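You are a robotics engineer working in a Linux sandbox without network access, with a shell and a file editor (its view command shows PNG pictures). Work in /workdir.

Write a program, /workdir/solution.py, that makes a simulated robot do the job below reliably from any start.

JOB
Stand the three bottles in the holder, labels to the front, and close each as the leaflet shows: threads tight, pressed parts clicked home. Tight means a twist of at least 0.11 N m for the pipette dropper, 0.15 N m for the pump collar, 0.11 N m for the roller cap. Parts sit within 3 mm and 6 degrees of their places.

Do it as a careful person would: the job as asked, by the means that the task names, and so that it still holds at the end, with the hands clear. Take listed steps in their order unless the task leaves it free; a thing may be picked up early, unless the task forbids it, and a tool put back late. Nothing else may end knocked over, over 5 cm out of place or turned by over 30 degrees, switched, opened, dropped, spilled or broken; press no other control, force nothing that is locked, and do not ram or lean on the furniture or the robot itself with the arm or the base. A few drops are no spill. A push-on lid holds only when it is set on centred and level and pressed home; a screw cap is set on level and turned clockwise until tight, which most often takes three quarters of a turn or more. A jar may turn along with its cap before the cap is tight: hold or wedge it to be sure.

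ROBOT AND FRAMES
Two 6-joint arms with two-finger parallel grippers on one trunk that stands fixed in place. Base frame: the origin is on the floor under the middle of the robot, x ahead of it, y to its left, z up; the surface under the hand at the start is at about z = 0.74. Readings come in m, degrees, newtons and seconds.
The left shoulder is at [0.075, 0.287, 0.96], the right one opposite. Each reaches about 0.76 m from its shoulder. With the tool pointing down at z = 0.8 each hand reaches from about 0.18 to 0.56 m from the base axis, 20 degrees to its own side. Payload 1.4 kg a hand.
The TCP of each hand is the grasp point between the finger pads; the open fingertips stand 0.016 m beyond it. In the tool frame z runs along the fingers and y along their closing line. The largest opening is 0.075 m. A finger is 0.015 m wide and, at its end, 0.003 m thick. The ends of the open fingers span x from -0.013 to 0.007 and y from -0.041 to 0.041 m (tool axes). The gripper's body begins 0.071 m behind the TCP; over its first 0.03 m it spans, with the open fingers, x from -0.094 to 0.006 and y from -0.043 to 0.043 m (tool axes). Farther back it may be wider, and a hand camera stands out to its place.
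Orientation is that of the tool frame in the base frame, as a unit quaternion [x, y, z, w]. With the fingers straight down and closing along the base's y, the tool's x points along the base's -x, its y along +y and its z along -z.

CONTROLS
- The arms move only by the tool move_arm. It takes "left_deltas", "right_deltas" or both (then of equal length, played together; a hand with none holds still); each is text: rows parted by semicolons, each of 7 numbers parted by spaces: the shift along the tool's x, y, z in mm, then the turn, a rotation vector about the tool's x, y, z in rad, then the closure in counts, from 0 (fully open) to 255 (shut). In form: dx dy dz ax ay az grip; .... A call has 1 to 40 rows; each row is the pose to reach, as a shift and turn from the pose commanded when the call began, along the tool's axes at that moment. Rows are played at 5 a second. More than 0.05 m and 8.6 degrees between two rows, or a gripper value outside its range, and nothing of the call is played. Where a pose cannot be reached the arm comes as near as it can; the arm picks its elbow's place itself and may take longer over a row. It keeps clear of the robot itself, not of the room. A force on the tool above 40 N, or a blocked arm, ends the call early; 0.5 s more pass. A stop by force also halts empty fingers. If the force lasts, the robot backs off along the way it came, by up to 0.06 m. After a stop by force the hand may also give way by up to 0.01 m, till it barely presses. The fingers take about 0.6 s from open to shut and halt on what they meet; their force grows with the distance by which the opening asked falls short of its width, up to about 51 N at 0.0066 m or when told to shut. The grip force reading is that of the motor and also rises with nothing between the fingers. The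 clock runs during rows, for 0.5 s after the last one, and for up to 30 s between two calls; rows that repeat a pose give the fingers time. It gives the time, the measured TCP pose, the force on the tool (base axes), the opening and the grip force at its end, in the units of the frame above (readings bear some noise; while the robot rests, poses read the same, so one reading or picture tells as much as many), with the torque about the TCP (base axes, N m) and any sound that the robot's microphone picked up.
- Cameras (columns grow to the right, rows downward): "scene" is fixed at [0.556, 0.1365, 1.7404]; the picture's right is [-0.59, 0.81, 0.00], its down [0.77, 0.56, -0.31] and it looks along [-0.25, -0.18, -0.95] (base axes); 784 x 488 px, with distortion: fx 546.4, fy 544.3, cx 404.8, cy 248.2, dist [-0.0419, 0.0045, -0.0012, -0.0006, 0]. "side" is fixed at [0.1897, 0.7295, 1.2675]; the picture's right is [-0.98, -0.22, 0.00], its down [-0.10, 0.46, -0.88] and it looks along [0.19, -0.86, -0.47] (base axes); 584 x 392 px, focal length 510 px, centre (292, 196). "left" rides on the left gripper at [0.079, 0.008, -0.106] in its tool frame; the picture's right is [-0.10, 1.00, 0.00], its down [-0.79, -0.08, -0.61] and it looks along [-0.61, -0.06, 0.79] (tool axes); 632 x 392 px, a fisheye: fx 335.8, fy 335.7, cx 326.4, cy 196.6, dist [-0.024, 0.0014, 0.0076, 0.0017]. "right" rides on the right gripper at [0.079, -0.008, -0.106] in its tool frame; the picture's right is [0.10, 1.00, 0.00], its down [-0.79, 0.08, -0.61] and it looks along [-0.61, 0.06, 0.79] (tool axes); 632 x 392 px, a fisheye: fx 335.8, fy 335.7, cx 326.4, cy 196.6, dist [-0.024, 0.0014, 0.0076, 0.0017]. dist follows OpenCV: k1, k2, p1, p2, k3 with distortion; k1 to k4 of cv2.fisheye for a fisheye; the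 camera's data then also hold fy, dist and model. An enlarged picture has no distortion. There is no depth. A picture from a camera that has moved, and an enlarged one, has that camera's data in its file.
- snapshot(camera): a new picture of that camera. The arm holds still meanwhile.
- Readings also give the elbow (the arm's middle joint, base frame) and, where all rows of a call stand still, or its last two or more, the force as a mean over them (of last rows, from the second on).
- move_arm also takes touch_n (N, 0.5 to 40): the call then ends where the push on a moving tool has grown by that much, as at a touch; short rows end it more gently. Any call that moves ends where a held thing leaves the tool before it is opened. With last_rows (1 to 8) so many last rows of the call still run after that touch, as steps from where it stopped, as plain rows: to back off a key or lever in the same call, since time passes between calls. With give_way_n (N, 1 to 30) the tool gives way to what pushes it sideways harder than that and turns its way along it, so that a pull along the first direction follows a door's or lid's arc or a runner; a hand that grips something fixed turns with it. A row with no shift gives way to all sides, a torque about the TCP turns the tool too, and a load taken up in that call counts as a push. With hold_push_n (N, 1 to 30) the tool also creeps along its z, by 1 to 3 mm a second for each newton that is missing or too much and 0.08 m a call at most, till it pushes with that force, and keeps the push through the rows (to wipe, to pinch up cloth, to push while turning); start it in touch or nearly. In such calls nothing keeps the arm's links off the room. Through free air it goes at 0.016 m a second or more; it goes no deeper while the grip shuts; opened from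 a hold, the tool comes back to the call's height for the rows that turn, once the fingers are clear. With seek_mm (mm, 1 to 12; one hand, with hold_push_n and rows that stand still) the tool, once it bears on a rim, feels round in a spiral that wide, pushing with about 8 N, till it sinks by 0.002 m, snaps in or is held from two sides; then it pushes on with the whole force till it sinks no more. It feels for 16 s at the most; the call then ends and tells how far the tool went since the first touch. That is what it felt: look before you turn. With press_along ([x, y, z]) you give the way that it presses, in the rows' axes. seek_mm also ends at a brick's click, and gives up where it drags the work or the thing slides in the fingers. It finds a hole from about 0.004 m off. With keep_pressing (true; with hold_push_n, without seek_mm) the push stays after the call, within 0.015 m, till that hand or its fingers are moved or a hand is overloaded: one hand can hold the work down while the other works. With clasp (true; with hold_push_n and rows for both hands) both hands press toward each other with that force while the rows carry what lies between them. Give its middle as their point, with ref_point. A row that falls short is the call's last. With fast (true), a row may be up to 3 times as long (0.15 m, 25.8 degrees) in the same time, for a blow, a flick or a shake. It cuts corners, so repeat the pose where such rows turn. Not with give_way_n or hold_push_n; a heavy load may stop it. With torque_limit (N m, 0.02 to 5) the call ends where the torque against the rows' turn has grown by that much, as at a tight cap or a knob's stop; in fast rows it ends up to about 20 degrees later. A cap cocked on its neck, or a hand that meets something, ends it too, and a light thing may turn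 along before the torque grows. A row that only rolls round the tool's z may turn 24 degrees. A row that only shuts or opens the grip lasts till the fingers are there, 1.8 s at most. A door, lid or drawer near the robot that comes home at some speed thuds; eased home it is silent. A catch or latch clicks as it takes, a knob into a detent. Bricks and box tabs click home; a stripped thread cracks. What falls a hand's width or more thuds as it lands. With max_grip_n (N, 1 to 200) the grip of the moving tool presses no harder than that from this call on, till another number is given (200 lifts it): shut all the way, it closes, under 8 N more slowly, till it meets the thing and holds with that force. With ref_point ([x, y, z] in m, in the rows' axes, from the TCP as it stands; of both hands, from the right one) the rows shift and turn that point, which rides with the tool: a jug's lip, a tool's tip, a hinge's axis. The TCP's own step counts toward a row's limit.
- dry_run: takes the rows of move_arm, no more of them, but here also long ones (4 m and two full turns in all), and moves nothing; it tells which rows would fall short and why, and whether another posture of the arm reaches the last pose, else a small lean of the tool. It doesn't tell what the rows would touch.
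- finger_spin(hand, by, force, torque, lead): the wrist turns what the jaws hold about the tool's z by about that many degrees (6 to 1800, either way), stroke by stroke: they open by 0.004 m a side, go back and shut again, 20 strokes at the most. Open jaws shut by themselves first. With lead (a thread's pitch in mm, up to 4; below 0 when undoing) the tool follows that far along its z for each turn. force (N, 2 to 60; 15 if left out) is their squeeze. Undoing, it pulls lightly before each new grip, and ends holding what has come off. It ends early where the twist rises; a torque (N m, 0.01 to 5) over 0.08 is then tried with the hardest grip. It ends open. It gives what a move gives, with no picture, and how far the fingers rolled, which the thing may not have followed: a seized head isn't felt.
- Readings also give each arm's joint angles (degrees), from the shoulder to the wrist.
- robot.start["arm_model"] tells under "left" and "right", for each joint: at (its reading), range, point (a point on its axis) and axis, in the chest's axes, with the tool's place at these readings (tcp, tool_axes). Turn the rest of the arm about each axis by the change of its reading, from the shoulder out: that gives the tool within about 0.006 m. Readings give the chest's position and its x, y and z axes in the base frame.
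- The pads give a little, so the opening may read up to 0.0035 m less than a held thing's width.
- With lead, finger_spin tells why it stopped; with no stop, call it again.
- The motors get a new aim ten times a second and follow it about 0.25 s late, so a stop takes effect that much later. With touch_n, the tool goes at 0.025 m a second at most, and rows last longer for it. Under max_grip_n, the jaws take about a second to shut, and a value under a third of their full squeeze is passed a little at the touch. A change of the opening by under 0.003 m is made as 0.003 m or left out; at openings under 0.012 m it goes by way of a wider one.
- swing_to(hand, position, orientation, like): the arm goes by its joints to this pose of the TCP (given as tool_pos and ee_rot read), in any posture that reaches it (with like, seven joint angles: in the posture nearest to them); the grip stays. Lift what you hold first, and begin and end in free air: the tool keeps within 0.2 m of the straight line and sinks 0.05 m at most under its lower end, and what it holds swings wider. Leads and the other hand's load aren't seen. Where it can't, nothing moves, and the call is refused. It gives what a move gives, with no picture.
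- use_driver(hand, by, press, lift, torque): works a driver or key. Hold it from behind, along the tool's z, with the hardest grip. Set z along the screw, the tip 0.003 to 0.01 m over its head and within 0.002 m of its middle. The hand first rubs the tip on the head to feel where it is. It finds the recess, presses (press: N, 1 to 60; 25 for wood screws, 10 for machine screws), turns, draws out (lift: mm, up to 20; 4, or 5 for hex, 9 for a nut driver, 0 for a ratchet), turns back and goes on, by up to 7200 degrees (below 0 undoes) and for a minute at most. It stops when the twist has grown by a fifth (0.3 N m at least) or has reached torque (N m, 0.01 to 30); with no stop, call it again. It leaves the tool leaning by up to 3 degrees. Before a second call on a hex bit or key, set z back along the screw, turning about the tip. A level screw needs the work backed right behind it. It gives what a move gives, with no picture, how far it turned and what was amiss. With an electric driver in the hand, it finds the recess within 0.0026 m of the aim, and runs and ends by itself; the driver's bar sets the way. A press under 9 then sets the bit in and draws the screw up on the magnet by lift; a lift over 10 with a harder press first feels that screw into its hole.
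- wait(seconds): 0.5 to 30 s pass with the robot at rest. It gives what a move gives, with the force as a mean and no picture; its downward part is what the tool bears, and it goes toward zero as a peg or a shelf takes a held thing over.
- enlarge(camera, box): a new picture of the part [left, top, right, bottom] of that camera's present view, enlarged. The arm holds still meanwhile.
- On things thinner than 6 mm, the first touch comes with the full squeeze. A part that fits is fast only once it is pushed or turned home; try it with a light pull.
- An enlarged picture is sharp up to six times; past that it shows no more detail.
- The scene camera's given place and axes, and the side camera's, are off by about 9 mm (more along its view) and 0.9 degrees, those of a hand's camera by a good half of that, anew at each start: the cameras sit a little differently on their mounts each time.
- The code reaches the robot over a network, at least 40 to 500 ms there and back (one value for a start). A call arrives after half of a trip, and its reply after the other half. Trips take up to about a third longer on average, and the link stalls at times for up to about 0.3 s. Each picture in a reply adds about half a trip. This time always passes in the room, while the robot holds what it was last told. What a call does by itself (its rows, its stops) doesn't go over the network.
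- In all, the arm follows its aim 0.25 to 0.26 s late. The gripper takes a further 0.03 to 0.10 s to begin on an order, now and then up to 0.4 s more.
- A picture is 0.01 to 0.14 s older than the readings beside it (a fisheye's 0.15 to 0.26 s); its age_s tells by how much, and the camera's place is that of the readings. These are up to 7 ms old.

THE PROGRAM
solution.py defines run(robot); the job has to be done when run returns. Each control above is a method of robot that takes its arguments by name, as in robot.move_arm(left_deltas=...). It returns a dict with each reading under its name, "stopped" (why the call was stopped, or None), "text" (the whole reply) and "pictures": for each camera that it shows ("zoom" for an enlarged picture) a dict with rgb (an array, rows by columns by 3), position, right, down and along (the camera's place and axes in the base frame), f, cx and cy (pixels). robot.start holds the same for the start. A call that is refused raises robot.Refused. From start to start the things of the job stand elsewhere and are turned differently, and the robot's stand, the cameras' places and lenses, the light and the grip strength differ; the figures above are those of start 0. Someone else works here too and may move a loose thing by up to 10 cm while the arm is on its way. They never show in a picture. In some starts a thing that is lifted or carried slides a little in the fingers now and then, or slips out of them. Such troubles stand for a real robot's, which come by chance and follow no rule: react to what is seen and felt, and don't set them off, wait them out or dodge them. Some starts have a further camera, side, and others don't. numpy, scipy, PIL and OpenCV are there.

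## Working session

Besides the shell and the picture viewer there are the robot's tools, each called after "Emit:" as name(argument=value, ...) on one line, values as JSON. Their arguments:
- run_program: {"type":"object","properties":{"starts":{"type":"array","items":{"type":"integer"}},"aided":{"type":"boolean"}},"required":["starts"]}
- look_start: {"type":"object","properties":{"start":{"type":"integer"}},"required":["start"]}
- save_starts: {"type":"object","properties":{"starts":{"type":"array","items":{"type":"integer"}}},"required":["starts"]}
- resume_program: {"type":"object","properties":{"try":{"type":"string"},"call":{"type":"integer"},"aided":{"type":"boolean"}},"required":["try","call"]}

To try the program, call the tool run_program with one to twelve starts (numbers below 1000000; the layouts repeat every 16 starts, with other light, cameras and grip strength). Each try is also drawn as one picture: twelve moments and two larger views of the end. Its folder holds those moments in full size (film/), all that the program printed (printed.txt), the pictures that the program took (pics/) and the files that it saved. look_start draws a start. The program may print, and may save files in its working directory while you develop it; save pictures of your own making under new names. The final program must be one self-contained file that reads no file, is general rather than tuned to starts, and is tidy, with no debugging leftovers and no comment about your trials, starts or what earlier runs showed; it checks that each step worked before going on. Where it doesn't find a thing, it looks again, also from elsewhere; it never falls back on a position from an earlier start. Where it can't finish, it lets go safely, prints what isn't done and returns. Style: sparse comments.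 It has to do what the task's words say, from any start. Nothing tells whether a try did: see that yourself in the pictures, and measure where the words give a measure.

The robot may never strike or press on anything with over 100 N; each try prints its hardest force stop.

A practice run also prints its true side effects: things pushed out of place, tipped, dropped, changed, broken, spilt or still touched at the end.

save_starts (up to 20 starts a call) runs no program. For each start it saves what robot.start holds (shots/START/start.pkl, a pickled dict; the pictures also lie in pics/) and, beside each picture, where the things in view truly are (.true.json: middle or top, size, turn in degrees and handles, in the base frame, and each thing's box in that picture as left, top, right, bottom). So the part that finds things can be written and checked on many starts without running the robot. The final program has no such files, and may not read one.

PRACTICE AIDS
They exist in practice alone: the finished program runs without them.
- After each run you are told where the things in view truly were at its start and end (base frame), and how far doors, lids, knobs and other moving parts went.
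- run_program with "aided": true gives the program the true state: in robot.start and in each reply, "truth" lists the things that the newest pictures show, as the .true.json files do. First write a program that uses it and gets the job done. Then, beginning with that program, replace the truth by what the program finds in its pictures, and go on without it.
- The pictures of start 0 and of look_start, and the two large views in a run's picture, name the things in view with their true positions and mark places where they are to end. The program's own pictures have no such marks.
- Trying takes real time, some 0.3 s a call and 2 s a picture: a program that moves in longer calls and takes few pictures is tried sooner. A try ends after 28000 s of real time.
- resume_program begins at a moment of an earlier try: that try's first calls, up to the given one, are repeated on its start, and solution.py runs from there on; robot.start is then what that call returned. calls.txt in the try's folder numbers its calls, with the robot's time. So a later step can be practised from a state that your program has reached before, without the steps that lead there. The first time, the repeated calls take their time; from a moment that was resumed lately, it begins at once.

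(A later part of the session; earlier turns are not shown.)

```bash
cd /workdir && wc -l src/*.py && cat src/a_base.py src/d_belief.py
```

```text
  180 src/a_base.py
  183 src/b_shapes.py
  192 src/c_vision.py
  173 src/d_belief.py
  180 src/e_things.py
  168 src/f_arm.py
  188 src/g_plan.py
  138 src/h_cell.py
  321 src/i_find.py
  278 src/j_hands.py
  132 src/k_job.py
 2133 total
"""Stands three show bottles in their holder and closes them as the leaflet shows."""
from contextlib import suppress

import cv2
import numpy as np
from scipy import ndimage
from scipy.linalg import block_diag
from scipy.spatial import cKDTree
from scipy.spatial.transform import Rotation
import pickle, time, os  #D

# Lengths are in millimetres and angles in radians; poses are 4x4 matrices.
DEG = np.pi / 180
UP = np.array([0.0, 0.0, 1.0])
TABLE = 740.0
FINGERS_DOWN = np.diag([-1.0, 1.0, -1.0])

DBG = dict(text=[], pics=[], reads=[], calls=0, npic=0, draw=[])  #D
def dbg(*a):  #D
    np.set_printoptions(precision=2, suppress=True, linewidth=200)  #D
    with open('log.txt', 'a') as f: print('[%d]' % DBG['calls'], *[('%.3f' % x if isinstance(x, (float, np.floating)) else x) for x in a], file=f)  #D
def dump(kind, x):  #D
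    with open('log.pkl', 'ab') as f: pickle.dump((kind, DBG['calls'], x), f)  #D


class Failed(Exception):
    """A step didn't work."""


class Lost(Failed):
    """A thing wasn't found anywhere."""


# ---------------------------------------------------------------- geometry

def rot(v):
    return cv2.Rodrigues(np.asarray(v, float).reshape(3, 1))[0]


def rotvec(R):
    return Rotation.from_matrix(R[:3, :3]).as_rotvec()


def rot_z(a):
    return rot([0, 0, a])


def pose(p=(0, 0, 0), R=None):
    T = np.eye(4)
    T[:3, 3] = p
    if R is not None:
        T[:3, :3] = R
    return T


def inv(T):
    return pose(-T[:3, :3].T @ T[:3, 3], T[:3, :3].T)


def apply(T, P):
    return np.asarray(P, float) @ T[:3, :3].T + T[:3, 3]


def shifted(T, d):
    return pose(T[:3, 3] + d, T[:3, :3])


def raised(T, h):
    return shifted(T, h * UP)


def turned(T, v, about):
    R = rot(v)
    return pose(about - R @ about, R) @ T


def between(A, B, s):
    v = rotvec(B[:3, :3] @ A[:3, :3].T)
    return pose(A[:3, 3] + s * (B[:3, 3] - A[:3, 3]), rot(s * v) @ A[:3, :3])


def twist(T):
    return np.r_[T[:3, 3], rotvec(T)]


def from_twist(x):
    return pose(x[:3], rot(x[3:]))


def adjoint(T):
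    A = np.zeros((6, 6))
    A[:3, :3] = A[3:, 3:] = T[:3, :3]
    A[:3, 3:] = np.cross(T[:3, 3], T[:3, :3].T).T
    return A


def norm(v):
    return float(np.linalg.norm(v))


def unit(v):
    v = np.asarray(v, float)
    return v / np.maximum(np.linalg.norm(v, axis=-1, keepdims=True), 1e-12)


def wrap(a):
    return (a + np.pi) % (2 * np.pi) - np.pi


def bearing(v):
    return float(np.arctan2(v[1], v[0]))


def tool_pose(p, heading, lean=0.0):
    """Fingers down, the camera looking along heading; lean swings the fingertips that way."""
    return pose(p, rot_z(heading) @ rot([0, -lean, 0]) @ FINGERS_DOWN)


# ---------------------------------------------------------------- kinematics

class Chain:
    """One arm: base yaw, three pitch joints, wrist yaw and roll, with the same signs for both arms."""

    def __init__(self, model, chest):
        live = [i for i, a in enumerate(model["axis"]) if any(a)]
        self.live = live
        self.zero = np.array([0, 0, 90, 90, 90, 0]) * DEG
        at = np.array(model["at"])[live] * DEG
        self.points = (np.array(model["point"])[live] + chest) * 1000
        self.axes = unit(np.array(model["axis"])[live])
        self.rest = pose((np.array(model["tcp"]) + chest) * 1000, np.array(model["tool_axes"]).T)
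        rest, self.points, axes = self.frames(self.zero - at)
        self.rest = pose(rest[:3, 3], FINGERS_DOWN)
        self.sign = np.sign(axes.sum(1))
        self.axes = np.abs(np.round(axes))
        ends = (np.array(model["range"])[live] * DEG - self.zero[:, None]) * self.sign[:, None]
        self.low, self.high = ends.min(1), ends.max(1)
        self.base = self.points[0]

    def joints(self, reading):
        return (np.array(reading)[self.live] * DEG - self.zero) * self.sign

    def frames(self, q):
        T, points, axes = np.eye(4), [], []
        for p, a, angle in zip(self.points, self.axes, q):
            points.append(apply(T, p))
            axes.append(T[:3, :3] @ a)
            R = rot(a * angle)
            T = T @ pose(p - R @ p, R)
        return T @ self.rest, np.array(points), np.array(axes)

    def fk(self, q):
        return self.frames(q)[0]

    def jacobian(self, q):
        T, points, axes = self.frames(q)
        return np.vstack([np.cross(axes, T[:3, 3] - points).T, axes.T])

    def ik(self, T):
        P = self.points
        wrist0 = np.array([P[5, 0], P[5, 1], P[4, 2]])
        wrist = apply(T @ inv(self.rest), wrist0) - P[0]
        yaw = bearing(wrist)
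        R = rot_z(-yaw) @ T[:3, :3] @ FINGERS_DOWN
        pitch, side = np.arctan2(R[0, 2], R[2, 2]), -np.arcsin(np.clip(R[1, 2], -1, 1))
        roll = np.arctan2(R[1, 0], R[1, 1])
        d = rot_z(-yaw) @ wrist + P[0] - rot([0, pitch, 0]) @ (wrist0 - P[3]) - P[1]
        upper, fore = P[2] - P[1], P[3] - P[2]
        a, b = norm(upper), norm(fore)
        c = (d[0] ** 2 + d[2] ** 2 - a * a - b * b) / (2 * a * b)
        if abs(c) > 1:
            return None
        bend = np.arccos(c)
        shoulder = np.arctan2(d[0], d[2]) - np.arctan2(b * np.sin(bend), a + b * c)
        elbow = bend - np.arctan2(fore[0], fore[2])
        return np.array([yaw, shoulder, elbow, pitch - shoulder - elbow, side, roll])

    def room(self, q):
        """How far the joints are from their ends and the elbow from being stretched."""
        return float(min((q - self.low).min(), (self.high - q).min(), q[2] + 62 * DEG))
# ---------------------------------------------------------------- keeping track

def doubt(xy, z, tilt, yaw):
    """The covariance of a pose in its own frame, from millimetres and degrees."""
    return np.diag(np.array([xy, xy, z, tilt * DEG, tilt * DEG, yaw * DEG]) ** 2)


def about(T, point, cov):
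    """A covariance that is given in the room's axes at a point, as one of the pose T."""
    A = adjoint(inv(T) @ pose(point))
    return A @ cov @ A.T


class Belief:
    """One Kalman filter over the poses of the arms, their cameras and the things."""

    def __init__(self):
        self.frames = []
        self.cov = np.zeros((0, 0))
        self.room = Frame(self, None, np.eye(4), np.zeros((6, 6)))

    def add(self, frame, cov):
        self.frames.append(frame)
        self.cov = block_diag(self.cov, cov)
        return slice(len(self.cov) - len(cov), len(self.cov))

    def relative(self, a, b):
        """The pose of b in a, its derivative by the state, and its covariance."""
        T = b.pose()
        H = adjoint(inv(T)) @ (b.jacobian() - a.jacobian())
        return inv(a.pose()) @ T, H, H @ self.cov @ H.T

    def update(self, H, info, pull):
        gain = self.cov @ H.T @ np.linalg.inv(np.eye(len(H)) + info @ H @ self.cov @ H.T)
        self.cov = self.cov - gain @ info @ H @ self.cov
        self.cov = (self.cov + self.cov.T) / 2
        step = gain @ pull
        for frame in self.frames:
            frame.correct(step[frame.at])

    def assume(self, H, residual, sigma):
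        info = np.diag(1 / np.square(sigma))
        self.update(H, info, info @ residual)


class Frame:
    """An uncertain pose that rides on a parent."""

    def __init__(self, belief, parent, local, cov):
        self.belief, self.parent, self.local = belief, parent, local
        self.at = belief.add(self, cov)

    def pose(self):
        return self.local if self.parent is None else self.parent.pose() @ self.local

    def place(self):
        return self.pose()[:3, 3]

    def jacobian(self):
        J = np.zeros((6, len(self.belief.cov))) if self.parent is None else self.parent.jacobian()
        J[:, self.at] += adjoint(self.pose())
        return J

    def correct(self, step):
        self.local = self.local @ from_twist(step)

    def loosen(self, cov):
        self.belief.cov[self.at, self.at] += cov

    def put(self, parent, local, cov):
        self.parent, self.local = parent, local
        self.belief.cov[self.at] = self.belief.cov[:, self.at] = 0
        self.loosen(cov)

    def attach(self, parent):
        """Changes the parent and keeps all that is known."""
        self.local, H, _ = self.belief.relative(parent, self)
        self.parent = parent
        A = np.eye(len(self.belief.cov))
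        A[self.at] = H
        self.belief.cov = A @ self.belief.cov @ A.T

    def rename_axes(self, R):
        self.local, A = self.local @ pose(R=R), np.eye(len(self.belief.cov))
        A[self.at, self.at] = adjoint(pose(R=R.T))
        self.belief.cov = A @ self.belief.cov @ A.T


class Size:
    """By what share something looks bigger than its solid. One picture can't tell that from its being nearer."""

    def __init__(self, belief, sigma):
        self.share = 0.0
        self.at = belief.add(self, np.array([[sigma ** 2]]))

    def correct(self, step):
        self.share += step[0]


class Joints(Frame):
    """An arm's end. Each joint is read off by a lasting error and by one that wanders as the arm moves."""

    LASTING = np.array([1.2, 1.2, 1.2, 2.0, 2.0, 2.0]) * DEG
    WANDERING = np.array([0.13, 0.12, 0.12, 0.3, 0.45, 0.3]) * DEG
    JOLT = np.diag(np.r_[np.zeros(6), 3 * WANDERING] ** 2)

    def __init__(self, belief, chain, q):
        self.chain, self.q, self.errors = chain, q, np.zeros(12)
        self.foot = Frame(belief, belief.room, pose(chain.base), doubt(2, 3, 0.3, 0.3))
        super().__init__(belief, self.foot, None, np.diag(np.r_[self.LASTING, self.WANDERING] ** 2))

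    def origin(self):
        return self.foot.pose() @ pose(-self.chain.base)

    def offsets(self):
        return self.errors[:6] + self.errors[6:]

    def pose(self):
        return self.origin() @ self.chain.fk(self.q + self.offsets())

    def jacobian(self):
        _, points, axes = self.chain.frames(self.q + self.offsets())
        J = self.foot.jacobian()
        J[:, self.at] = np.tile(adjoint(self.origin()) @ np.c_[np.cross(points, axes), axes].T, 2)
        return J

    def correct(self, step):
        self.errors = self.errors + step

    def moved_to(self, q, jolt=0.0):
        keep = np.exp(-norm(q - self.q) / 0.7 - np.abs(q - self.q) / (8 * DEG) - jolt)
        loose, cov = slice(self.at.start + 6, self.at.stop), self.belief.cov
        cov[loose] *= keep[:, None]
        cov[:, loose] *= keep
        cov[loose, loose] += np.diag((1 - keep ** 2) * self.WANDERING ** 2)
        self.errors[6:] *= keep
        self.q = q


class Sighting:
    """What a picture shows of a solid where its frame is thought to be. Slips are frames that may have moved
    unseen, each with a covariance."""

    def __init__(self, view, camera, frame, solid, blockers=(), slips=()):
        self.frame, self.slips, self.support, self.surprise = frame, slips, 0.0, 0.0
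        T, H, _ = frame.belief.relative(camera, frame)
        H[:3, frame.size.at] += inv(T)[:3, 3:]
        T[:3, 3] /= 1 + frame.size.share
        cov = H @ frame.belief.cov @ H.T + doubt(0.1, 0.1, 0.1, 0.1)
        cov += sum(H[:, slipped.at] @ slip @ H[:, slipped.at].T for slipped, slip in slips)
        middle, radius = bounds(solid)
        centre = apply(T, middle)
        if centre[2] < 30 or not view.shows(view.project(centre), -radius * view.f / centre[2] / 2):
            return
        self.fit = fit = view.search(solid, T, cov, blockers)
        ray, pixel = unit(centre) @ T[:3, :3], centre[2] / view.f
        floor = doubt(0.2 * pixel, 0.2 * pixel, *[np.hypot(0.25 * pixel / radius / DEG, 0.08)] * 2)
        floor[:3, :3] += np.outer(ray, ray) * (norm(centre) * (0.25 * pixel / radius + 0.0008)) ** 2
        A, prior = adjoint(pose(middle)), np.linalg.inv(cov)
        soften = np.linalg.inv(np.eye(6) + fit.info @ A @ floor @ A.T)
        info, pull = soften @ fit.info, soften @ (fit.info + prior / 2) @ twist(inv(T) @ fit.T)
        step = np.linalg.solve(prior + info, pull)
        self.surprise, self.lesson = np.sqrt(step @ prior @ step), (H, info, pull)
        if fit.count >= (45 if slips else 15) and self.surprise < 7:
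            self.support = fit.support
        self.note = ('  fit', getattr(frame, 'name', 'fingers'), 'SLIP' * bool(slips), 'sup %.2f weak %.2f n %d surprise %.1f' % (fit.support, fit.weakest, fit.count, self.surprise), np.r_[step[:3], step[3:] / DEG], 'size %.1f%%' % (100 * frame.size.share))  #D
        self.drawn = [solid, fit.T, False, blockers]; DBG['draw'].append(self.drawn)  #D

    def learn(self):
        self.drawn[2] = True; dbg(*self.note)  #D
        for slipped, slip in self.slips:
            slipped.loosen(slip)
        self.frame.belief.update(*self.lesson)
```

```bash
cd /workdir && cat src/e_things.py src/f_arm.py
```

```text
# ---------------------------------------------------------------- the things

TRAY_FLOOR, TRAY_HALF = TABLE + 4, np.array([85.7, 111.0])
POCKET_FLOOR, HOLDER_TOP, POCKET_PITCH = 14.0, 36.0, 65.0
RACK_TOP = 64.0
FIXTURES = {"holder": TABLE, "rack": TRAY_FLOOR, "white tray": TRAY_FLOOR, "grey tray": TRAY_FLOOR}
SHOULDER, NECK_TOP = 62.93, 74.83
THREAD = 3.1 / (2 * np.pi)
TIP = 15.8


def bottle_shape(neck, bore):
    return Union(Box([-17.14, -17.14, 0], [17.14, 17.14, SHOULDER], 3.23),
                 Lathe((bore, SHOULDER - 1), (neck, SHOULDER - 1), (neck, NECK_TOP), (bore, NECK_TOP)),
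                 Box([-13.33, -17.3, 30.66], [13.33, -17.3, 58.7]))


def tray_shape():
    x, y = TRAY_HALF
    return Union(*[Box([6 - x, s * y, 6], [x - 6, s * y, 6]) for s in (-1, 1)],
                 *[Box([s * x, 6 - y, 6], [s * x, y - 6, 6]) for s in (-1, 1)])


def dome(r, z):
    return [(r * np.cos(a), z + r * np.sin(a), SMOOTH) for a in (0.4, 0.62, 0.85, 1.1, 1.35)] + [(0, z + r)]


SMOOTH = "smooth"
SHAPES = {
    "holder": Union(Box([-99.45, -36.45, 9.95], [99.45, 32.45, HOLDER_TOP]),
                    hollows=[Box([x - 17.95, -17.95, POCKET_FLOOR - 1.1], [x + 17.95, 17.95, HOLDER_TOP])
                             for x in (-POCKET_PITCH, 0, POCKET_PITCH)]),
    "rack": Union(Box([-62, -17.9, 0], [62, 17.9, RACK_TOP])),
    "white tray": tray_shape(),
    "grey tray": tray_shape(),
    "brown bottle": bottle_shape(9.08, 6.05),
    "green bottle": bottle_shape(10.08, 6.86),
    "blue bottle": bottle_shape(8.07, 6.05),
    "wiper": Lathe((3.75, 0), (5.07, 0), (5.8, 1.02), (5.8, 8.5), (8.7, 8.5), (8.7, 13.57), (5.81, 13.57), (3.75, 11.52)),
    "dropper": Lathe((0, 0), (1.18, 0), (3.07, 10.26, SMOOTH), (3.07, 68.51), (10.81, 68.51), (10.81, 53.76), (12.93, 53.76),
                     (12.93, 71.19, SMOOTH), (12.13, 72), (7.07, 72), (7.88, 89.23, SMOOTH), (6.65, 97.31, SMOOTH),
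                     (3.03, 100.34, SMOOTH), (0, 100.65)),
    "pump": Lathe((0, -58), (1.5, -58), (1.5, -20), (4.8, -20), (4.8, 0), (10, 0), (10, 2.6), (6.63, 2.6), (6.63, 12.05),
                  (5.62, 13.05), (2.25, 13.05), (2.25, 20.6), (1.75, 21.1), (0, 21.1)),
    "collar": Lathe((11.23, 0), (13.37, 0), (13.37, 14.59), (7.32, 14.59), (7.32, 12.25), (11.23, 12.25)),
    "button": Lathe((0, 0), (7.25, 0), (7.25, 13.27), (6.24, 14.3), (0, 14.3)),
    "cover": Lathe((0, 0), (16.66, 0), (16.66, 46.96), (0, 46.96)),
    "ball": Lathe((0, 0), (5.11, 0), (5.84, 1.02), (5.84, 8.46), (7.66, 8.46), (7.66, 16.93), (6.13, 18.46), (4.72, 18.46),
                  *dome(4.82, 17.77)),
    "cap": Lathe((0, 0), (12.15, 0), (12.15, 29.92), (10.63, 31.44), (0, 31.44)),
}


def stands(T):
    return T[2, 2] > 0.7


class Hold:
    """Where on its axis a part is held, from above or from the side; its width there, the squeeze,
    the play in the fingers' height, and how much worse it is than the best hold."""

    def __init__(self, height, width, squeeze, play=1.5, side=False, cost=0.0):
        self.height, self.width, self.squeeze, self.play = height, width, squeeze, play
        self.side, self.cost = side, cost
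        self.opening = width + 13

    def pad(self, T):
        return apply(T, [0, 0, self.height])

    def tool(self, T, spin, lean):
        heading = bearing(T[:3, 2 if self.side else 0]) + spin
        tips = self.pad(T) - self.side * min(4, 0.2 * self.width) * UP
        return tool_pose(tips, heading, lean) @ pose([-np.clip(8 * lean, -3, 3), 0, -TIP])


HOLDS = {
    "brown bottle": [Hold(66, 18, 35, 2.0), Hold(46, 34, 35, 2.5, True)],
    "green bottle": [Hold(66, 20, 35, 2.0), Hold(46, 34, 35, 2.5, True)],
    "blue bottle": [Hold(66, 16, 35, 2.0), Hold(46, 34, 35, 2.5, True)],
    "wiper": [Hold(9.4, 17, 35, 0.8), Hold(12, 17, 30, 1.2, True)],
    "dropper": [Hold(58, 25.4, 24, 2.0), Hold(62, 25.4, 30, 2.0, True), Hold(84, 15, 25, 1.5, True, 5.0)],
    "pump": [Hold(5, 13, 25), Hold(9, 13, 25, 1.2, True)],
    "collar": [Hold(4.5, 26, 26, 1.8), Hold(8, 26, 26, 2.0, True)],
    "button": [Hold(5, 14, 35), Hold(9, 14, 30, 1.2, True)],
    "cover": [Hold(33, 33, 30, 3.0), Hold(35, 33, 25, 2.5, True)],
    "ball": [Hold(10, 15, 35, 1.0), Hold(14, 15, 30, 1.2, True)],
    "cap": [Hold(17, 24, 24, 3.5), Hold(21, 24, 26, 2.0, True)],
}


class Thing(Frame):
    def __init__(self, belief, name):
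        super().__init__(belief, belief.room, np.eye(4), np.zeros((6, 6)))
        self.name, self.solid = name, SHAPES[name]
        self.skin, self.hull = self.solid.skin(), self.solid.hull()
        self.size = Size(belief, {"holder": 0.002, "rack": 0.01}.get(name, 0.02 if "tray" in name else 0.005))
        self.middle, self.radius = bounds(self.solid)
        self.span = 2.1 * self.radius + 28
        self.known = self.fastened = self.home = False
        self.last_seen = None
        self.faces = {0}

    def centre(self):
        return apply(self.pose(), self.middle)

    def top(self):
        return apply(self.pose(), self.hull)[:, 2].max()

    def bottom(self):
        return apply(self.pose(), self.hull)[:, 2].min()

    def points(self):
        return apply(self.pose(), self.skin)

    def holds(self):
        return [hold for hold in HOLDS[self.name] if hold.side != stands(self.pose())]

    def loose(self):
        return self.known and self.parent is self.belief.room and self.name not in FIXTURES

    def lose(self):
        self.known = self.fastened = self.home = False
        self.last_seen = np.r_[self.centre()[:2], TABLE]
        self.put(self.belief.room, self.pose(), np.zeros((6, 6)))


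class Seat:
    """Where a part goes on its base. The heights count from the seated part: at which it rests unfastened, first
    meets the base, is surely caught by it and is clear of it. Lip is the height on the part of the edge that
    meets, and play is how far off it may come down."""

    def __init__(self, base, place, rest, entry, caught, clear, lip, play, keyed=False):
        self.base, self.local, self.keyed = base, pose(place), keyed
        self.rest, self.entry, self.caught, self.clear, self.lip, self.play = rest, entry, caught, clear, lip, play

    def pose(self, rise=0.0, turn=0.0):
        return self.base.pose() @ self.local @ pose([0, 0, rise], rot_z(turn))

    def mouth(self):
        return apply(self.pose(self.entry), [0, 0, self.lip])

    def offset(self, part):
        """Where the part's lip is, seen from where it is to be."""
        return apply(inv(self.pose()) @ part.pose(), [0, 0, self.lip]) - [0, 0, self.lip]

    def has(self, part):
        turn, off = rotvec(inv(self.pose()) @ part.pose()), self.offset(part)
        upright = self.pose()[:3, 2] @ part.pose()[:3, 2] > np.cos(15 * DEG)
        return (part.parent is self.base and upright and norm(off[:2]) < 6 and off[2] < self.caught
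                and not (self.keyed and abs(turn[2]) > 20 * DEG))

    def assume_height(self, part, height, sigma):
        T, H, _ = part.belief.relative(self.base, part)
        H = T[2:3, :3] @ adjoint(pose([0, 0, -self.lip]))[:3] @ H
        part.belief.assume(H, [height - self.offset(part)[2]], [sigma])


BOTTLES = {"brown bottle": -POCKET_PITCH, "green bottle": 0.0, "blue bottle": POCKET_PITCH}
# The closures in the leaflet's order: the bottle, the seated part's height on it, then the seat's other measures.
CLOSURES = {
    "wiper": ("brown bottle", 66.0, 1.0, 8.2, 5.4, 8.2, 0, 0.4),
    "dropper": ("brown bottle", 11.4, 5.5, 68, 64, 68, 0, 1.0),
    "pump": ("green bottle", 74.0, 0.0, 58, 54, 58, -58, 1.2),
    "collar": ("green bottle", 65.5, 5.5, 11, 15, 30, 6, 0.45),
    "button": ("green bottle", 89.0, 1.0, 6.2, 3.4, 6.2, 0, 0.4),
    "cover": ("green bottle", 62.3, 1.0, 17.5, 14.7, 41, 0, 0.6),
    "ball": ("blue bottle", 66.0, 1.0, 8.2, 5.4, 8.2, 0, 0.4),
    "cap": ("blue bottle", 62.7, 5.9, 20, 15, 25.5, 0, 0.6),
}
PRESSED = ("wiper", "button", "cover", "ball")
# The twist that the wrist has to read, in N m: what the job asks, and a margin for the joint's friction.
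SCREWED = {"dropper": 0.11 + 0.07, "collar": 0.15 + 0.07, "cap": 0.11 + 0.07}


def seat_of(things, name):
    if name in BOTTLES:
        depth = HOLDER_TOP - POCKET_FLOOR
        return Seat(things["holder"], [BOTTLES[name], 0, POCKET_FLOOR], 0, depth, depth - 3, depth, 0, 0.45, keyed=True)
    bottle, height, *measures = CLOSURES[name]
    return Seat(things[bottle], [0, 0, height], *measures)
# ---------------------------------------------------------------- the arms

# Half the width of each joint's dead band, and each joint's stiffness in N mm per radian.
FRICTION = np.array([0.35, 1.2, 1.0, 0.8, 0.6, 0.65]) * DEG
STIFFNESS = np.array([80.0, 80.0, 80.0, 10.0, 10.0, 10.0]) * 1000
LEAD = np.array([0.35, 1.45, 0.95, 1.0, 0.7, 0.65]) * DEG
SHOULDER_ONLY = np.eye(6)[1]
WIDEST = 75.0


class Arm:
    """One arm. Its moves are lists of joint angles, as read; the belief says where those truly put the hand."""

    def __init__(self, cell, side, start):
        self.cell, self.side = cell, side
        self.chain = Chain(start["arm_model"][side], np.array(start["chest position"]))
        self.lens = start["pictures"][side]
        self.joints = Joints(cell.belief, self.chain, self.angles(start))
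        self.mount = inv(self.chain.fk(self.q)) @ camera_pose(self.lens)
        self.tool = Frame(cell.belief, self.joints, np.eye(4), doubt(0.5, 0.7, 0.3, 0.3))
        self.tool.size = Size(cell.belief, 0.004)
        self.camera = Frame(cell.belief, self.tool, self.mount, doubt(4.5, 6.5, 0.7, 0.7))
        self.width = start[side + "_width"] * 1000
        self.opening = WIDEST
        self.aim = None
        self.sag = np.array([0, 0.2, 0.2, 0, 0, 0]) * DEG
        self.drift = {False: np.zeros(6), True: np.zeros(6)}
        self.grasp = None
        self.knows_fingers = False

    @property
    def q(self):
        return self.joints.q

    @property
    def held(self):
        return self.grasp and self.grasp.part

    def angles(self, reply):
        """The joint readings, sharpened by the tool's reading."""
        q = self.chain.joints(reply[self.side + "_joint angles"])
        T, J = self.chain.fk(q), self.chain.jacobian(q)
        R = Rotation.from_quat(reply[self.side + "_ee_rot"]).as_matrix()
        off = np.r_[np.array(reply[self.side + "_tool_pos"]) * 1000 - T[:3, 3], rotvec(R @ T[:3, :3].T)]
        JW = J.T / np.repeat([0.07, 0.0008], 3) ** 2
        return q + np.linalg.solve(JW @ J + np.eye(6) / (0.035 * DEG) ** 2, JW @ off)

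    def note(self, reply):
        q = self.angles(reply)
        self.joints.moved_to(q, 0.03 * (np.abs(q - self.q).max() > 0.2 * DEG))
        self.width = reply[self.side + "_width"] * 1000
        self.force = np.array(reply[self.side + "_force"], float)
        self.torque = np.array(reply[self.side + "_wrist_torque"], float)

    def solve(self, T):
        """The joint readings at which the tool is truly at T."""
        q = self.chain.ik(inv(self.joints.origin()) @ T @ inv(self.tool.local))
        return None if q is None else q - self.joints.offsets()

    def reach(self, T):
        q = self.solve(T)
        if q is None or self.chain.room(q) < -6 * DEG:
            raise Failed("the %s arm can't reach" % self.side)
        return q

    def tool_at(self, q):
        return self.joints.origin() @ self.chain.fk(q + self.joints.offsets()) @ self.tool.local

    def take_aim(self):
        """Rows count from the pose last commanded, which is unknown at the start and after a stop."""
        T = self.chain.fk(self.q)
        self.aim = self.q
        with suppress(Failed):
            self.cell.call("swing_to", hand=self.side, position=list(T[:3, 3] / 1000),
                           orientation=list(Rotation.from_matrix(T[:3, :3]).as_quat()))

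    def play(self, aims, openings=None, **options):
        """Sends the motors through the aims, a row each, with more rows where a step is too long."""
        if self.aim is None:
            self.take_aim()
        rows, last = [], self.aim
        for q, opening in zip(aims, openings or [self.opening] * len(aims)):
            step = twist(inv(self.chain.fk(last)) @ self.chain.fk(q))
            n = int(max(norm(step[:3]) / 47, norm(step[3:]) / (8.2 * DEG)) / (3 if options.get("fast") else 1)) + 1
            rows += [(last + (q - last) * (i + 1) / n, opening) for i in range(n)]
            last = q
        for first in range(0, len(rows), 40):
            back, text = inv(self.chain.fk(self.aim)), []
            for q, self.opening in rows[first:first + 40]:
                closure = round(255 * (1 - self.opening / WIDEST))
                text.append("%.3f %.3f %.3f %.6f %.6f %.6f %d" % (*twist(back @ self.chain.fk(q)), closure))
            self.aim = q
            reply = self.cell.call("move_arm", **{self.side + "_deltas": "; ".join(text)}, **options)
            dump('move', (self.side, np.array([r[0] for r in rows[first:first + 40]]), self.q, self.force, self.torque, self.width, options, reply['stopped']))  #D
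            if reply["stopped"]:
                self.aim = None
                raise Failed("the %s arm was stopped: %s" % (self.side, reply["stopped"]))

    def led(self, path):
        """Aims that run ahead of each moving joint by its friction."""
        at, aim, aims = self.q, self.q, []
        for q in path:
            moves = np.abs(q - at) > 0.15 * DEG
            aim = np.where(moves, q + LEAD * np.sign(q - at), aim)
            at = np.where(moves, q, at)
            aims.append(aim - self.sag)
        return aims

    def follow(self, path, **options):
        aims = self.led(path)
        if aims:
            self.play(aims + aims[-1:], **options)

    def settle(self, q, whole):
        """Rocks the wrist, or the whole arm, about q less and less, so that the joints stop amid their dead bands."""
        rocking = FRICTION * [0, whole, -whole, -1, 1, 0]
        sizes = np.linspace(3.8, 1.3, 20) if whole else np.linspace(3.0, 1.05, 14)
        middle = q - self.sag - self.drift[whole]
        self.play([middle + size * (-1) ** i * rocking for i, size in enumerate([*sizes, 0, 0])], fast=True)
        self.joints.moved_to(self.q, 0.4 * (rocking != 0))
        self.drift[whole] += 0.6 * np.clip(self.q - q, -0.7 * DEG, 0.7 * DEG) * (rocking != 0)
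        dbg('  settle', whole, (self.q - q) / DEG)  #D

    def nudged(self, point, target, free):
        """Joint angles that bring a point of the tool to the target, or to its height, by some joints only."""
        q = self.q.copy()
        for _ in range(4):
            at = apply(self.tool_at(q), point)
            J = np.array([apply(self.tool_at(q + 1e-4 * np.eye(6)[j]), point) - at for j in free]).T / 1e-4
            q[free] += np.linalg.lstsq(J[-len(free):], (target - at)[-len(free):], rcond=0.02)[0]
        return q

    def steps(self, a, b, step):
        """Joint angles evenly between two postures."""
        x = twist(inv(self.chain.fk(a)) @ self.chain.fk(b))
        n = int(max(norm(x[:3]) / step, norm(x[3:]) / (7.5 * DEG)) + 0.9)
        return [a + (b - a) * (i + 1) / n for i in range(n)]

    def line(self, T, step=12.0):
        """Joint angles along the straight way to T."""
        A = self.tool.pose()
        x = twist(inv(A) @ T)
        n = int(max(norm(x[:3]) / step, norm(x[3:]) / (6 * DEG))) + 1
        return [self.reach(between(A, T, (i + 1) / n)) for i in range(n)]

    def load(self, q, force, torque=(0, 0, 0)):
        """How far the aims have to lie beyond q for the tool to push so."""
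        return self.chain.jacobian(q).T @ np.r_[force, 1000 * np.asarray(torque, float)] / STIFFNESS

    def picture(self, point, span):
        """An enlarged picture that is about span wide at the point."""
        x, y, z = apply(inv(self.camera.pose()), point)
        size = np.array(self.lens["rgb"].shape[1::-1])
        angle = np.arctan2(np.hypot(x, y), z)
        bent = angle * (1 + np.polyval([*self.lens["dist"][::-1], 0], angle ** 2))
        middle = self.lens["f"] * bent * unit([x, y]) + [self.lens["cx"], self.lens["cy"]]
        share = np.clip(2 * self.lens["f"] * np.arctan(span / 2 / norm([x, y, z])) / size[0], 1 / 6, 0.75)
        half = size * share / 2
        middle = np.clip(middle, [half[0], 8], size - [half[0], 8])
        half[1] = min(half[1], middle[1], size[1] - middle[1])
        box = [int(v) for v in (*(middle - half), *(middle + half))]
        for _ in range(2):
            picture = self.cell.call("enlarge", camera=self.side, box=box)["pictures"]["zoom"]
            if norm((camera_pose(picture) - self.chain.fk(self.q) @ self.mount)[:3, 3]) < 2.2:
                break
            dbg('  STILL MOVING', (camera_pose(picture) - self.chain.fk(self.q) @ self.mount)[:3, 3])  #D
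            self.cell.call("wait", seconds=0.5)
        return as_view(picture)
```

```bash
cd /workdir && cat src/g_plan.py src/h_cell.py
```

```text
# ---------------------------------------------------------------- planning

SPINS = np.arange(36) * 10 * DEG
LEANS = np.array([-24, -17, -9, 0, 8, 15, 22, 28, 34, 40, 46]) * DEG

# The hand as boxes (x from, x to, y from, y to, z from, z to), with y to either side; a finger's y counts from its pad.
FINGER_BOXES = np.array([[-9, 6, 0, 3.5, 11, TIP], [-14, 6, 0, 4.5, 6, 11], [-23, 6, 0, 6.5, -4, 6],
                         [-32, 6, 0, 9, -14, -4], [-48, 7, 0, 16, -30, -14], [-70, 8, 0, 26, -55, -30]], float)
BODY_BOXES = np.array([[-100, 12, 0, 62, -135, -52], [-92, 4, 0, 48, -240, -135],
                       [60, 112, 0, 30, -142, -90], [0, 70, 0, 22, -150, -105]], float)
CORNERS = np.array([[x, y, z] for x in (0, 1) for y in (2, 3) for z in (4, 5)])


def hand_boxes(opening):
    return np.vstack([FINGER_BOXES + np.array([0, 0, 1, 1, 0, 0]) * opening / 2, BODY_BOXES])


def hand_corners(T, opening):
    corners = hand_boxes(opening)[:, CORNERS]
    return apply(T, np.concatenate([corners, corners * [1, -1, 1]], 1))


class Room:
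    """What a hand has to keep clear of: the things, the table, and the leaflet that leans back behind the things."""

    def __init__(self, things, without=()):
        resting = [t for t in things if t.known and not isinstance(t.parent.parent, Joints)]
        self.points = np.vstack([t.points() for t in resting if t not in without] + [np.zeros((1, 3))])
        self.backs = np.array([[*t.centre()[:2], apply(t.pose(), t.hull)[:, 0].max()] for t in resting] + [[0, 0, 0]])
        self.least_back = min([back for t, back in zip(resting, self.backs[:, 2]) if t.name in FIXTURES] + [700])

    def leaflet_gap(self, P):
        near = np.linalg.norm(self.backs[:, :2] - P[0, :2], axis=1) < 150
        foot = self.backs[near, 2].max(initial=self.least_back) + 25
        return (foot + 0.36 * (P[:, 2] - TABLE) - P[:, 0]).min()

    def clearance(self, T, opening):
        """The least gap round the hand, and the height of its body over the table."""
        boxes, corners = hand_boxes(opening), hand_corners(T, opening)
        P = apply(inv(T), self.points[self.points[:, 2] > corners[..., 2].min() - 9])
        P[:, 1] = np.abs(P[:, 1])
        P = P[(P[:, 1] < 72) & (np.abs(P[:, 0] - 6) < 116) & (P[:, 2] < 26), None]
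        outside = np.maximum(boxes[:, ::2] - P, P - boxes[:, 1::2])
        gaps = np.linalg.norm(np.maximum(outside, 0), axis=2) + np.minimum(outside.max(2), 0)
        tips, body = corners[:4, :, 2].min() - TABLE, corners[4:, :, 2].min() - TABLE
        return min(gaps.min(initial=20), tips + 2, body - 9, self.leaflet_gap(corners.reshape(-1, 3))), body


class Grasp:
    """An arm's hold on a part, with the hand's spin about the upright and its lean."""

    def __init__(self, arm, part, hold, spin, lean):
        self.arm, self.part, self.hold, self.spin, self.lean = arm, part, hold, spin, lean

    def tool(self, turn=0.0):
        return self.hold.tool(self.part.pose(), self.spin + turn, self.lean)

    def pad(self):
        return self.hold.pad(self.part.pose())


def strain(arm, T):
    """What it costs the arm to take a pose; without end if it can't."""
    q = arm.solve(T)
    room = -1 if q is None else arm.chain.room(q) / DEG
    return np.inf if room < 3 else 0.1 * max(0, 13 - room) + 0.25 * q[5] ** 2 + 0.3 * q[4] ** 2


def posture_cost(arm, room, T, opening, lift):
    cost = strain(arm, T)
    if np.isfinite(cost):
        cost = max(cost, strain(arm, raised(T, lift)))
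    if np.isfinite(cost):
        gap, body = room.clearance(T, opening)
        cost += np.inf if gap < -3 else 0.06 * max(0, 9 - gap) ** 2 + 8 * max(0, 1.5 - gap)
        cost += 0.0008 * max(0, 60 - body) ** 2
    return cost


def lean_cost(lean):
    return ((lean - 12 * DEG) / (17 * DEG)) ** 2


def spin_costs(arm, room, T, hold, lean, lift, spins=SPINS):
    return np.array([posture_cost(arm, room, hold.tool(T, spin, lean), hold.opening, lift) for spin in spins])


def seating_costs(arm, room, seat, hold, in_hand, turns):
    """What it costs to bring a part to its seat at each turn about its axis, and at what height it is let go.
    Held from the side, it may go in part way only."""
    highest = max(seat.rest, seat.entry - np.clip(0.6 * seat.entry, 4, 26))
    rises = np.linspace(seat.rest, highest, 2 + int((highest - seat.rest) / 15)) if hold.side else np.zeros(1)
    costs = np.array([[posture_cost(arm, room, seat.pose(rise, turn) @ inv(in_hand), hold.opening, seat.clear + 22 - rise)
                       + 0.08 * rise for turn in turns] for rise in rises])
    return costs.min(0), rises[costs.argmin(0)]


def seat_turns(seat, hold):
    return SPINS if not seat.keyed else SPINS[::9] if hold.side else SPINS[:1]


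def lift_for(part):
    return 14 + (max(0, part.parent.top() - part.bottom()) if isinstance(part.parent, Thing) else 0)


def rested(part, hold, spot, turn=0.0):
    """The part's pose when it is put down level, the way up that it is held, with its hold over the spot."""
    T = part.pose()
    R = rot_z(bearing(T[:3, 2])) @ rot([0, np.pi / 2, 0]) if hold.side else rot_z(bearing(T[:3, 0]))
    if hold.side:
        R = R @ rot_z(bearing((R.T @ T[:3, :3])[:, 0]))
    T = pose(R=rot_z(turn) @ R)
    return shifted(T, spot - [*hold.pad(T)[:2], apply(T, part.hull)[:, 2].min()])


def free_turns(room, part, hold, spot):
    others = cKDTree(room.points)
    return np.array([others.query(apply(rested(part, hold, spot, a), part.skin[::5]))[0].min() > 9 for a in SPINS])


def plan_carry(cell, part, without=(), aside=False):
    """The cost, the grasp to take a part with, and where to put it down if it doesn't go straight to its seat."""
    room, seat, T, lift = cell.room(part, *without), cell.seats[part.name], part.pose(), lift_for(part)
    ways = [(arm, hold, lean) for arm in cell.arms for hold in part.holds() for lean in LEANS if hold.side or lean > -0.2]
    here, there = np.full((2, len(ways), len(SPINS)), np.inf)
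    for i, (arm, hold, lean) in enumerate(ways):
        usable = [0, 18] if hold.side else slice(None)
        extra = (hold.cost + lean_cost(lean) * (0.3 if hold.side else 1)) / 2
        here[i, usable] = spin_costs(arm, room, T, hold, lean, lift, SPINS[usable]) + extra
        for s in usable if hold.side else [0]:
            in_hand = inv(hold.tool(T, SPINS[s], lean)) @ T
            if hold.side:
                there[i, s] = seating_costs(arm, room, seat, hold, in_hand, seat_turns(seat, hold))[0].min() + extra
            else:
                costs = seating_costs(arm, room, seat, hold, in_hand, SPINS)[0] + extra
                there[i] = costs if seat.keyed else costs.min()
    direct = here + there + (np.inf if aside else 0)
    best = direct.min(), direct.argmin(), None
    dbg('PLAN direct', part.name, best[0], 'here', here.min(), 'there', there.min())  #D
    relay = best[0] > 4 + here.min() + there.min() and (part.name != "pump" or not stands(T))
    for spot in cell.spots(part, not aside) if relay else ():
        free = {hold: free_turns(room, part, hold, spot) for hold in part.holds()}
        middle = np.full(here.shape, np.inf)
        for i, (arm, hold, lean) in enumerate(ways):
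            if free[hold].any() and np.isfinite(min(here[i].min(), there[i].min())):
                middle[i] = spin_costs(arm, room, rested(part, hold, spot), hold, lean, 14) + lean_cost(lean) / 2
        allowed = np.array([np.where(free[hold], 0, np.inf) for _, hold, _ in ways])
        for k in range(len(SPINS)):
            first, second = (ends + np.roll(middle, -k, 1) for ends in (here + allowed[:, k, None], there))
            cost = first.min() + second.min() + 4
            if cost < best[0]:
                best = cost, first.argmin(), (spot, SPINS[k])
    cost, (way, s), via = best[0], divmod(best[1], len(SPINS)), best[2]
    arm, hold, lean = ways[way]
    dbg('PLAN', part.name, cost, arm.side, 'h', hold.height, 'lean', lean / DEG, 'spin', SPINS[s] / DEG, 'via', via)  #D
    return cost, Grasp(arm, part, hold, SPINS[s], lean), via and rested(part, hold, *via)


def plan_leg(cell, part):
    """The next carry on a part's way to its seat. That may be to set aside a neighbour that is in the way."""
    cost, *leg = plan_carry(cell, part)
    mine = cKDTree(part.points())
    for other in cell.things.values():
        gap = mine.query(other.points())[0].min() if other.loose() and other is not part else np.inf
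        leans_on = gap < 3.5 and not stands(other.pose()) and other.centre()[2] > part.centre()[2]
        if leans_on or (gap < 20 and cost > 14 and plan_carry(cell, part, [other])[0] < cost - 10):
            price, *aside = plan_carry(cell, other, aside=True)
            if price < cost + 25 * leans_on:
                return aside
    if not np.isfinite(cost):
        raise Failed("no arm can take the %s to its place" % part.name)
    return leg


def plan_strokes(cell, part, most):
    """A grasp from above, and the sweep that turns the part farthest from there at little strain, up to most."""
    room, hold, best = cell.room(part), HOLDS[part.name][0], (np.inf,)
    for arm in cell.arms:
        for lean in LEANS[LEANS >= 0]:
            costs = spin_costs(arm, room, part.pose(), hold, lean, 30)
            for n in range(4, 1 + round(most / SPINS[1])) if most else [0]:
                cost = np.max([np.roll(costs, k) for k in range(n + 1)], 0) + lean_cost(lean) + 40 / (n + 1)
                if cost.min() < best[0]:
                    best = cost.min(), Grasp(arm, part, hold, SPINS[cost.argmin()], lean), n * SPINS[1]
    if len(best) == 1:
        raise Failed("no arm can fasten the %s" % part.name)
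    dbg('STROKES', part.name, best[0], best[1].arm.side, np.array([best[1].lean, best[1].spin, best[2]]) / DEG)  #D
    return best[1:]
# ---------------------------------------------------------------- the cell

class Cell:
    """The robot and what is known of the things before it."""

    def __init__(self, robot):
        self.robot = robot
        self.belief = Belief()
        self.arms = [Arm(self, side, robot.start) for side in ("left", "right")]
        self.things = {name: Thing(self.belief, name) for name in SHAPES}
        self.seats = {name: seat_of(self.things, name) for name in HOLDS}
        self.holder = self.things["holder"]
        self.clicked = False

    def call(self, name, **arguments):
        try:
            reply = getattr(self.robot, name)(**arguments)
        except self.robot.Refused as refusal:
            raise Failed("%s was refused: %s" % (name, refusal))
        if reply.get("clock") is not None:
            for arm in self.arms:
                arm.note(reply)
        heard = reply["text"].partition("heard")[2]
        self.clicked |= "snap" in heard or "click" in heard
        return reply

    def known(self):
        return [thing for thing in self.things.values() if thing.known]

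    def trays(self):
        return [thing for thing in self.known() if "tray" in thing.name]

    def room(self, *without):
        return Room(self.things.values(), without)

    def in_tray(self, point, margin=0.0):
        return any((np.abs(apply(inv(t.pose()), point)[:2]) < TRAY_HALF - margin).all() for t in self.trays())

    def spots(self, part, own):
        """Roomy places in the trays to put a part down at, those near its seat first."""
        others, seat = cKDTree(self.room(part).points[:, :2]), self.seats[part.name].pose()[:3, 3]
        spots = [np.r_[part.centre()[:2], part.bottom()]] if own and part.loose() else []
        for tray in self.trays():
            grid = apply(tray.pose(), [[x, y, 0] for x in range(-48, 49, 16) for y in range(-72, 73, 16)])
            worth = np.minimum(others.query(grid[:, :2])[0], 42) - np.linalg.norm(grid - seat, axis=1) / 30
            for _ in range(3):
                spots.append(grid[worth.argmax()])
                worth[np.linalg.norm(grid - spots[-1], axis=1) < 45] = -np.inf
        return spots

    # Seeing

    def blockers(self, arm, but=None):
        back = inv(arm.camera.pose())
        things = [(t.solid, back @ t.pose()) for t in self.known() if t is not but]
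        return things + [(Fingers(arm.width, 0.6), inv(arm.camera.local))]

    def sight(self, view, arm, thing, slips=()):
        return Sighting(view, arm.camera, thing, thing.solid, self.blockers(arm, thing), slips)

    def slip(self, arm, thing):
        """How a thing may have moved unseen."""
        if thing is arm.held:
            in_hand = np.diag(np.array([4, 0.3, 4, 2 * DEG, 9 * DEG, 2 * DEG]) ** 2)
            return about(thing.local, np.array([0, 0, TIP - 3]), in_hand) + doubt(0, 0, 0, 7)
        if thing.name in FIXTURES:
            return doubt(1, 0, 0, 0.5) if thing is self.holder else doubt(3, 0, 0, 1.5)
        if thing.loose():
            cov = doubt(4, 1.5, 5, 8)
        else:
            cov = doubt(0.4, 0, 0.4, 1) if thing.home else doubt(0.5, 2.5, 1.5, 1)
        return about(thing.pose(), thing.centre(), cov)

    def see(self, view, arm, thing, least=0.45):
        best = self.sight(view, arm, thing)
        if best.support < least + 0.15 or best.surprise > 3.5:
            slips = [(thing, self.slip(arm, thing))] + [(arm.joints, Joints.JOLT)] * (thing is not arm.held)
            moved = self.sight(view, arm, thing, slips)
            if moved.support > best.support + (0.08 if best.surprise < 3.5 else -0.02):
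                best = moved
        if best.support >= least:
            best.learn()
        else: dbg('  NOT SEEN', thing.name, *getattr(best, 'note', ())[2:])  #D
        return best.support >= least

    def look(self, arm, point, span, *things):
        view = arm.picture(point, span)
        return [self.see(view, arm, thing) for thing in things]

    def look_at_fingers(self, arm):
        if not arm.knows_fingers:
            view = arm.picture(apply(arm.tool.pose(), [0, 0, -15]), 200)
            sighting = Sighting(view, arm.camera, arm.tool, Fingers(arm.width))
            arm.knows_fingers = sighting.support > 0.6
            if arm.knows_fingers:
                sighting.learn()

    # Going about

    def hand_points(self, arm, q):
        T = arm.tool_at(q)
        held = [apply(T @ arm.held.local, arm.held.hull)] if arm.held else []
        return np.vstack([hand_corners(T, arm.opening).reshape(-1, 3), *held])

    def lifted(self, arm, q, level, straight=True):
        """The posture raised until all of the hand is above the level: straight up where the arm reaches."""
        rise = level - self.hand_points(arm, q)[:, 2].min()
        higher = arm.solve(raised(arm.tool_at(q), rise)) if straight and rise > 0 else None
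        if higher is not None and arm.chain.room(higher) > 0:
            return higher
        for _ in range(60):
            if self.hand_points(arm, q)[:, 2].min() >= level:
                break
            q = q - DEG * SHOULDER_ONLY
        return q

    def off_leaflet(self, arm, q, room):
        gap = room.leaflet_gap(self.hand_points(arm, q))
        nearer = arm.solve(shifted(arm.tool_at(q), [gap, 0, 0])) if gap < 0 else None
        return q if nearer is None or arm.chain.room(nearer) < 0 else nearer

    def travel(self, arm, goal, opening=None):
        """Goes up, across above all things, and down to the goal."""
        room = self.room()
        level = max([t.top() for t in self.known() if t is not arm.held] + [TABLE + 87]) + 14
        start, end = self.lifted(arm, arm.q, level), self.lifted(arm, goal, level)
        across = [self.off_leaflet(arm, self.lifted(arm, q, level - 2, False), room) for q in arm.steps(start, end, 34)]
        up, down = arm.steps(arm.q, start, 24), arm.steps(end, goal, 20)
        aims = arm.led(up + across + down + [goal])
        arm.play(aims, [arm.opening] * len(up) + [opening or arm.opening] * (len(aims) - len(up)))

    def park(self, arm):
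        q = np.array([np.sign(arm.chain.base[1]) * 32, 0, 8, -98, 0, 0]) * DEG
        if np.abs(arm.q - q).max() > 4 * DEG:
            self.travel(arm, q)

    def make_way(self, arm):
        self.park(self.arms[arm is self.arms[0]])
```

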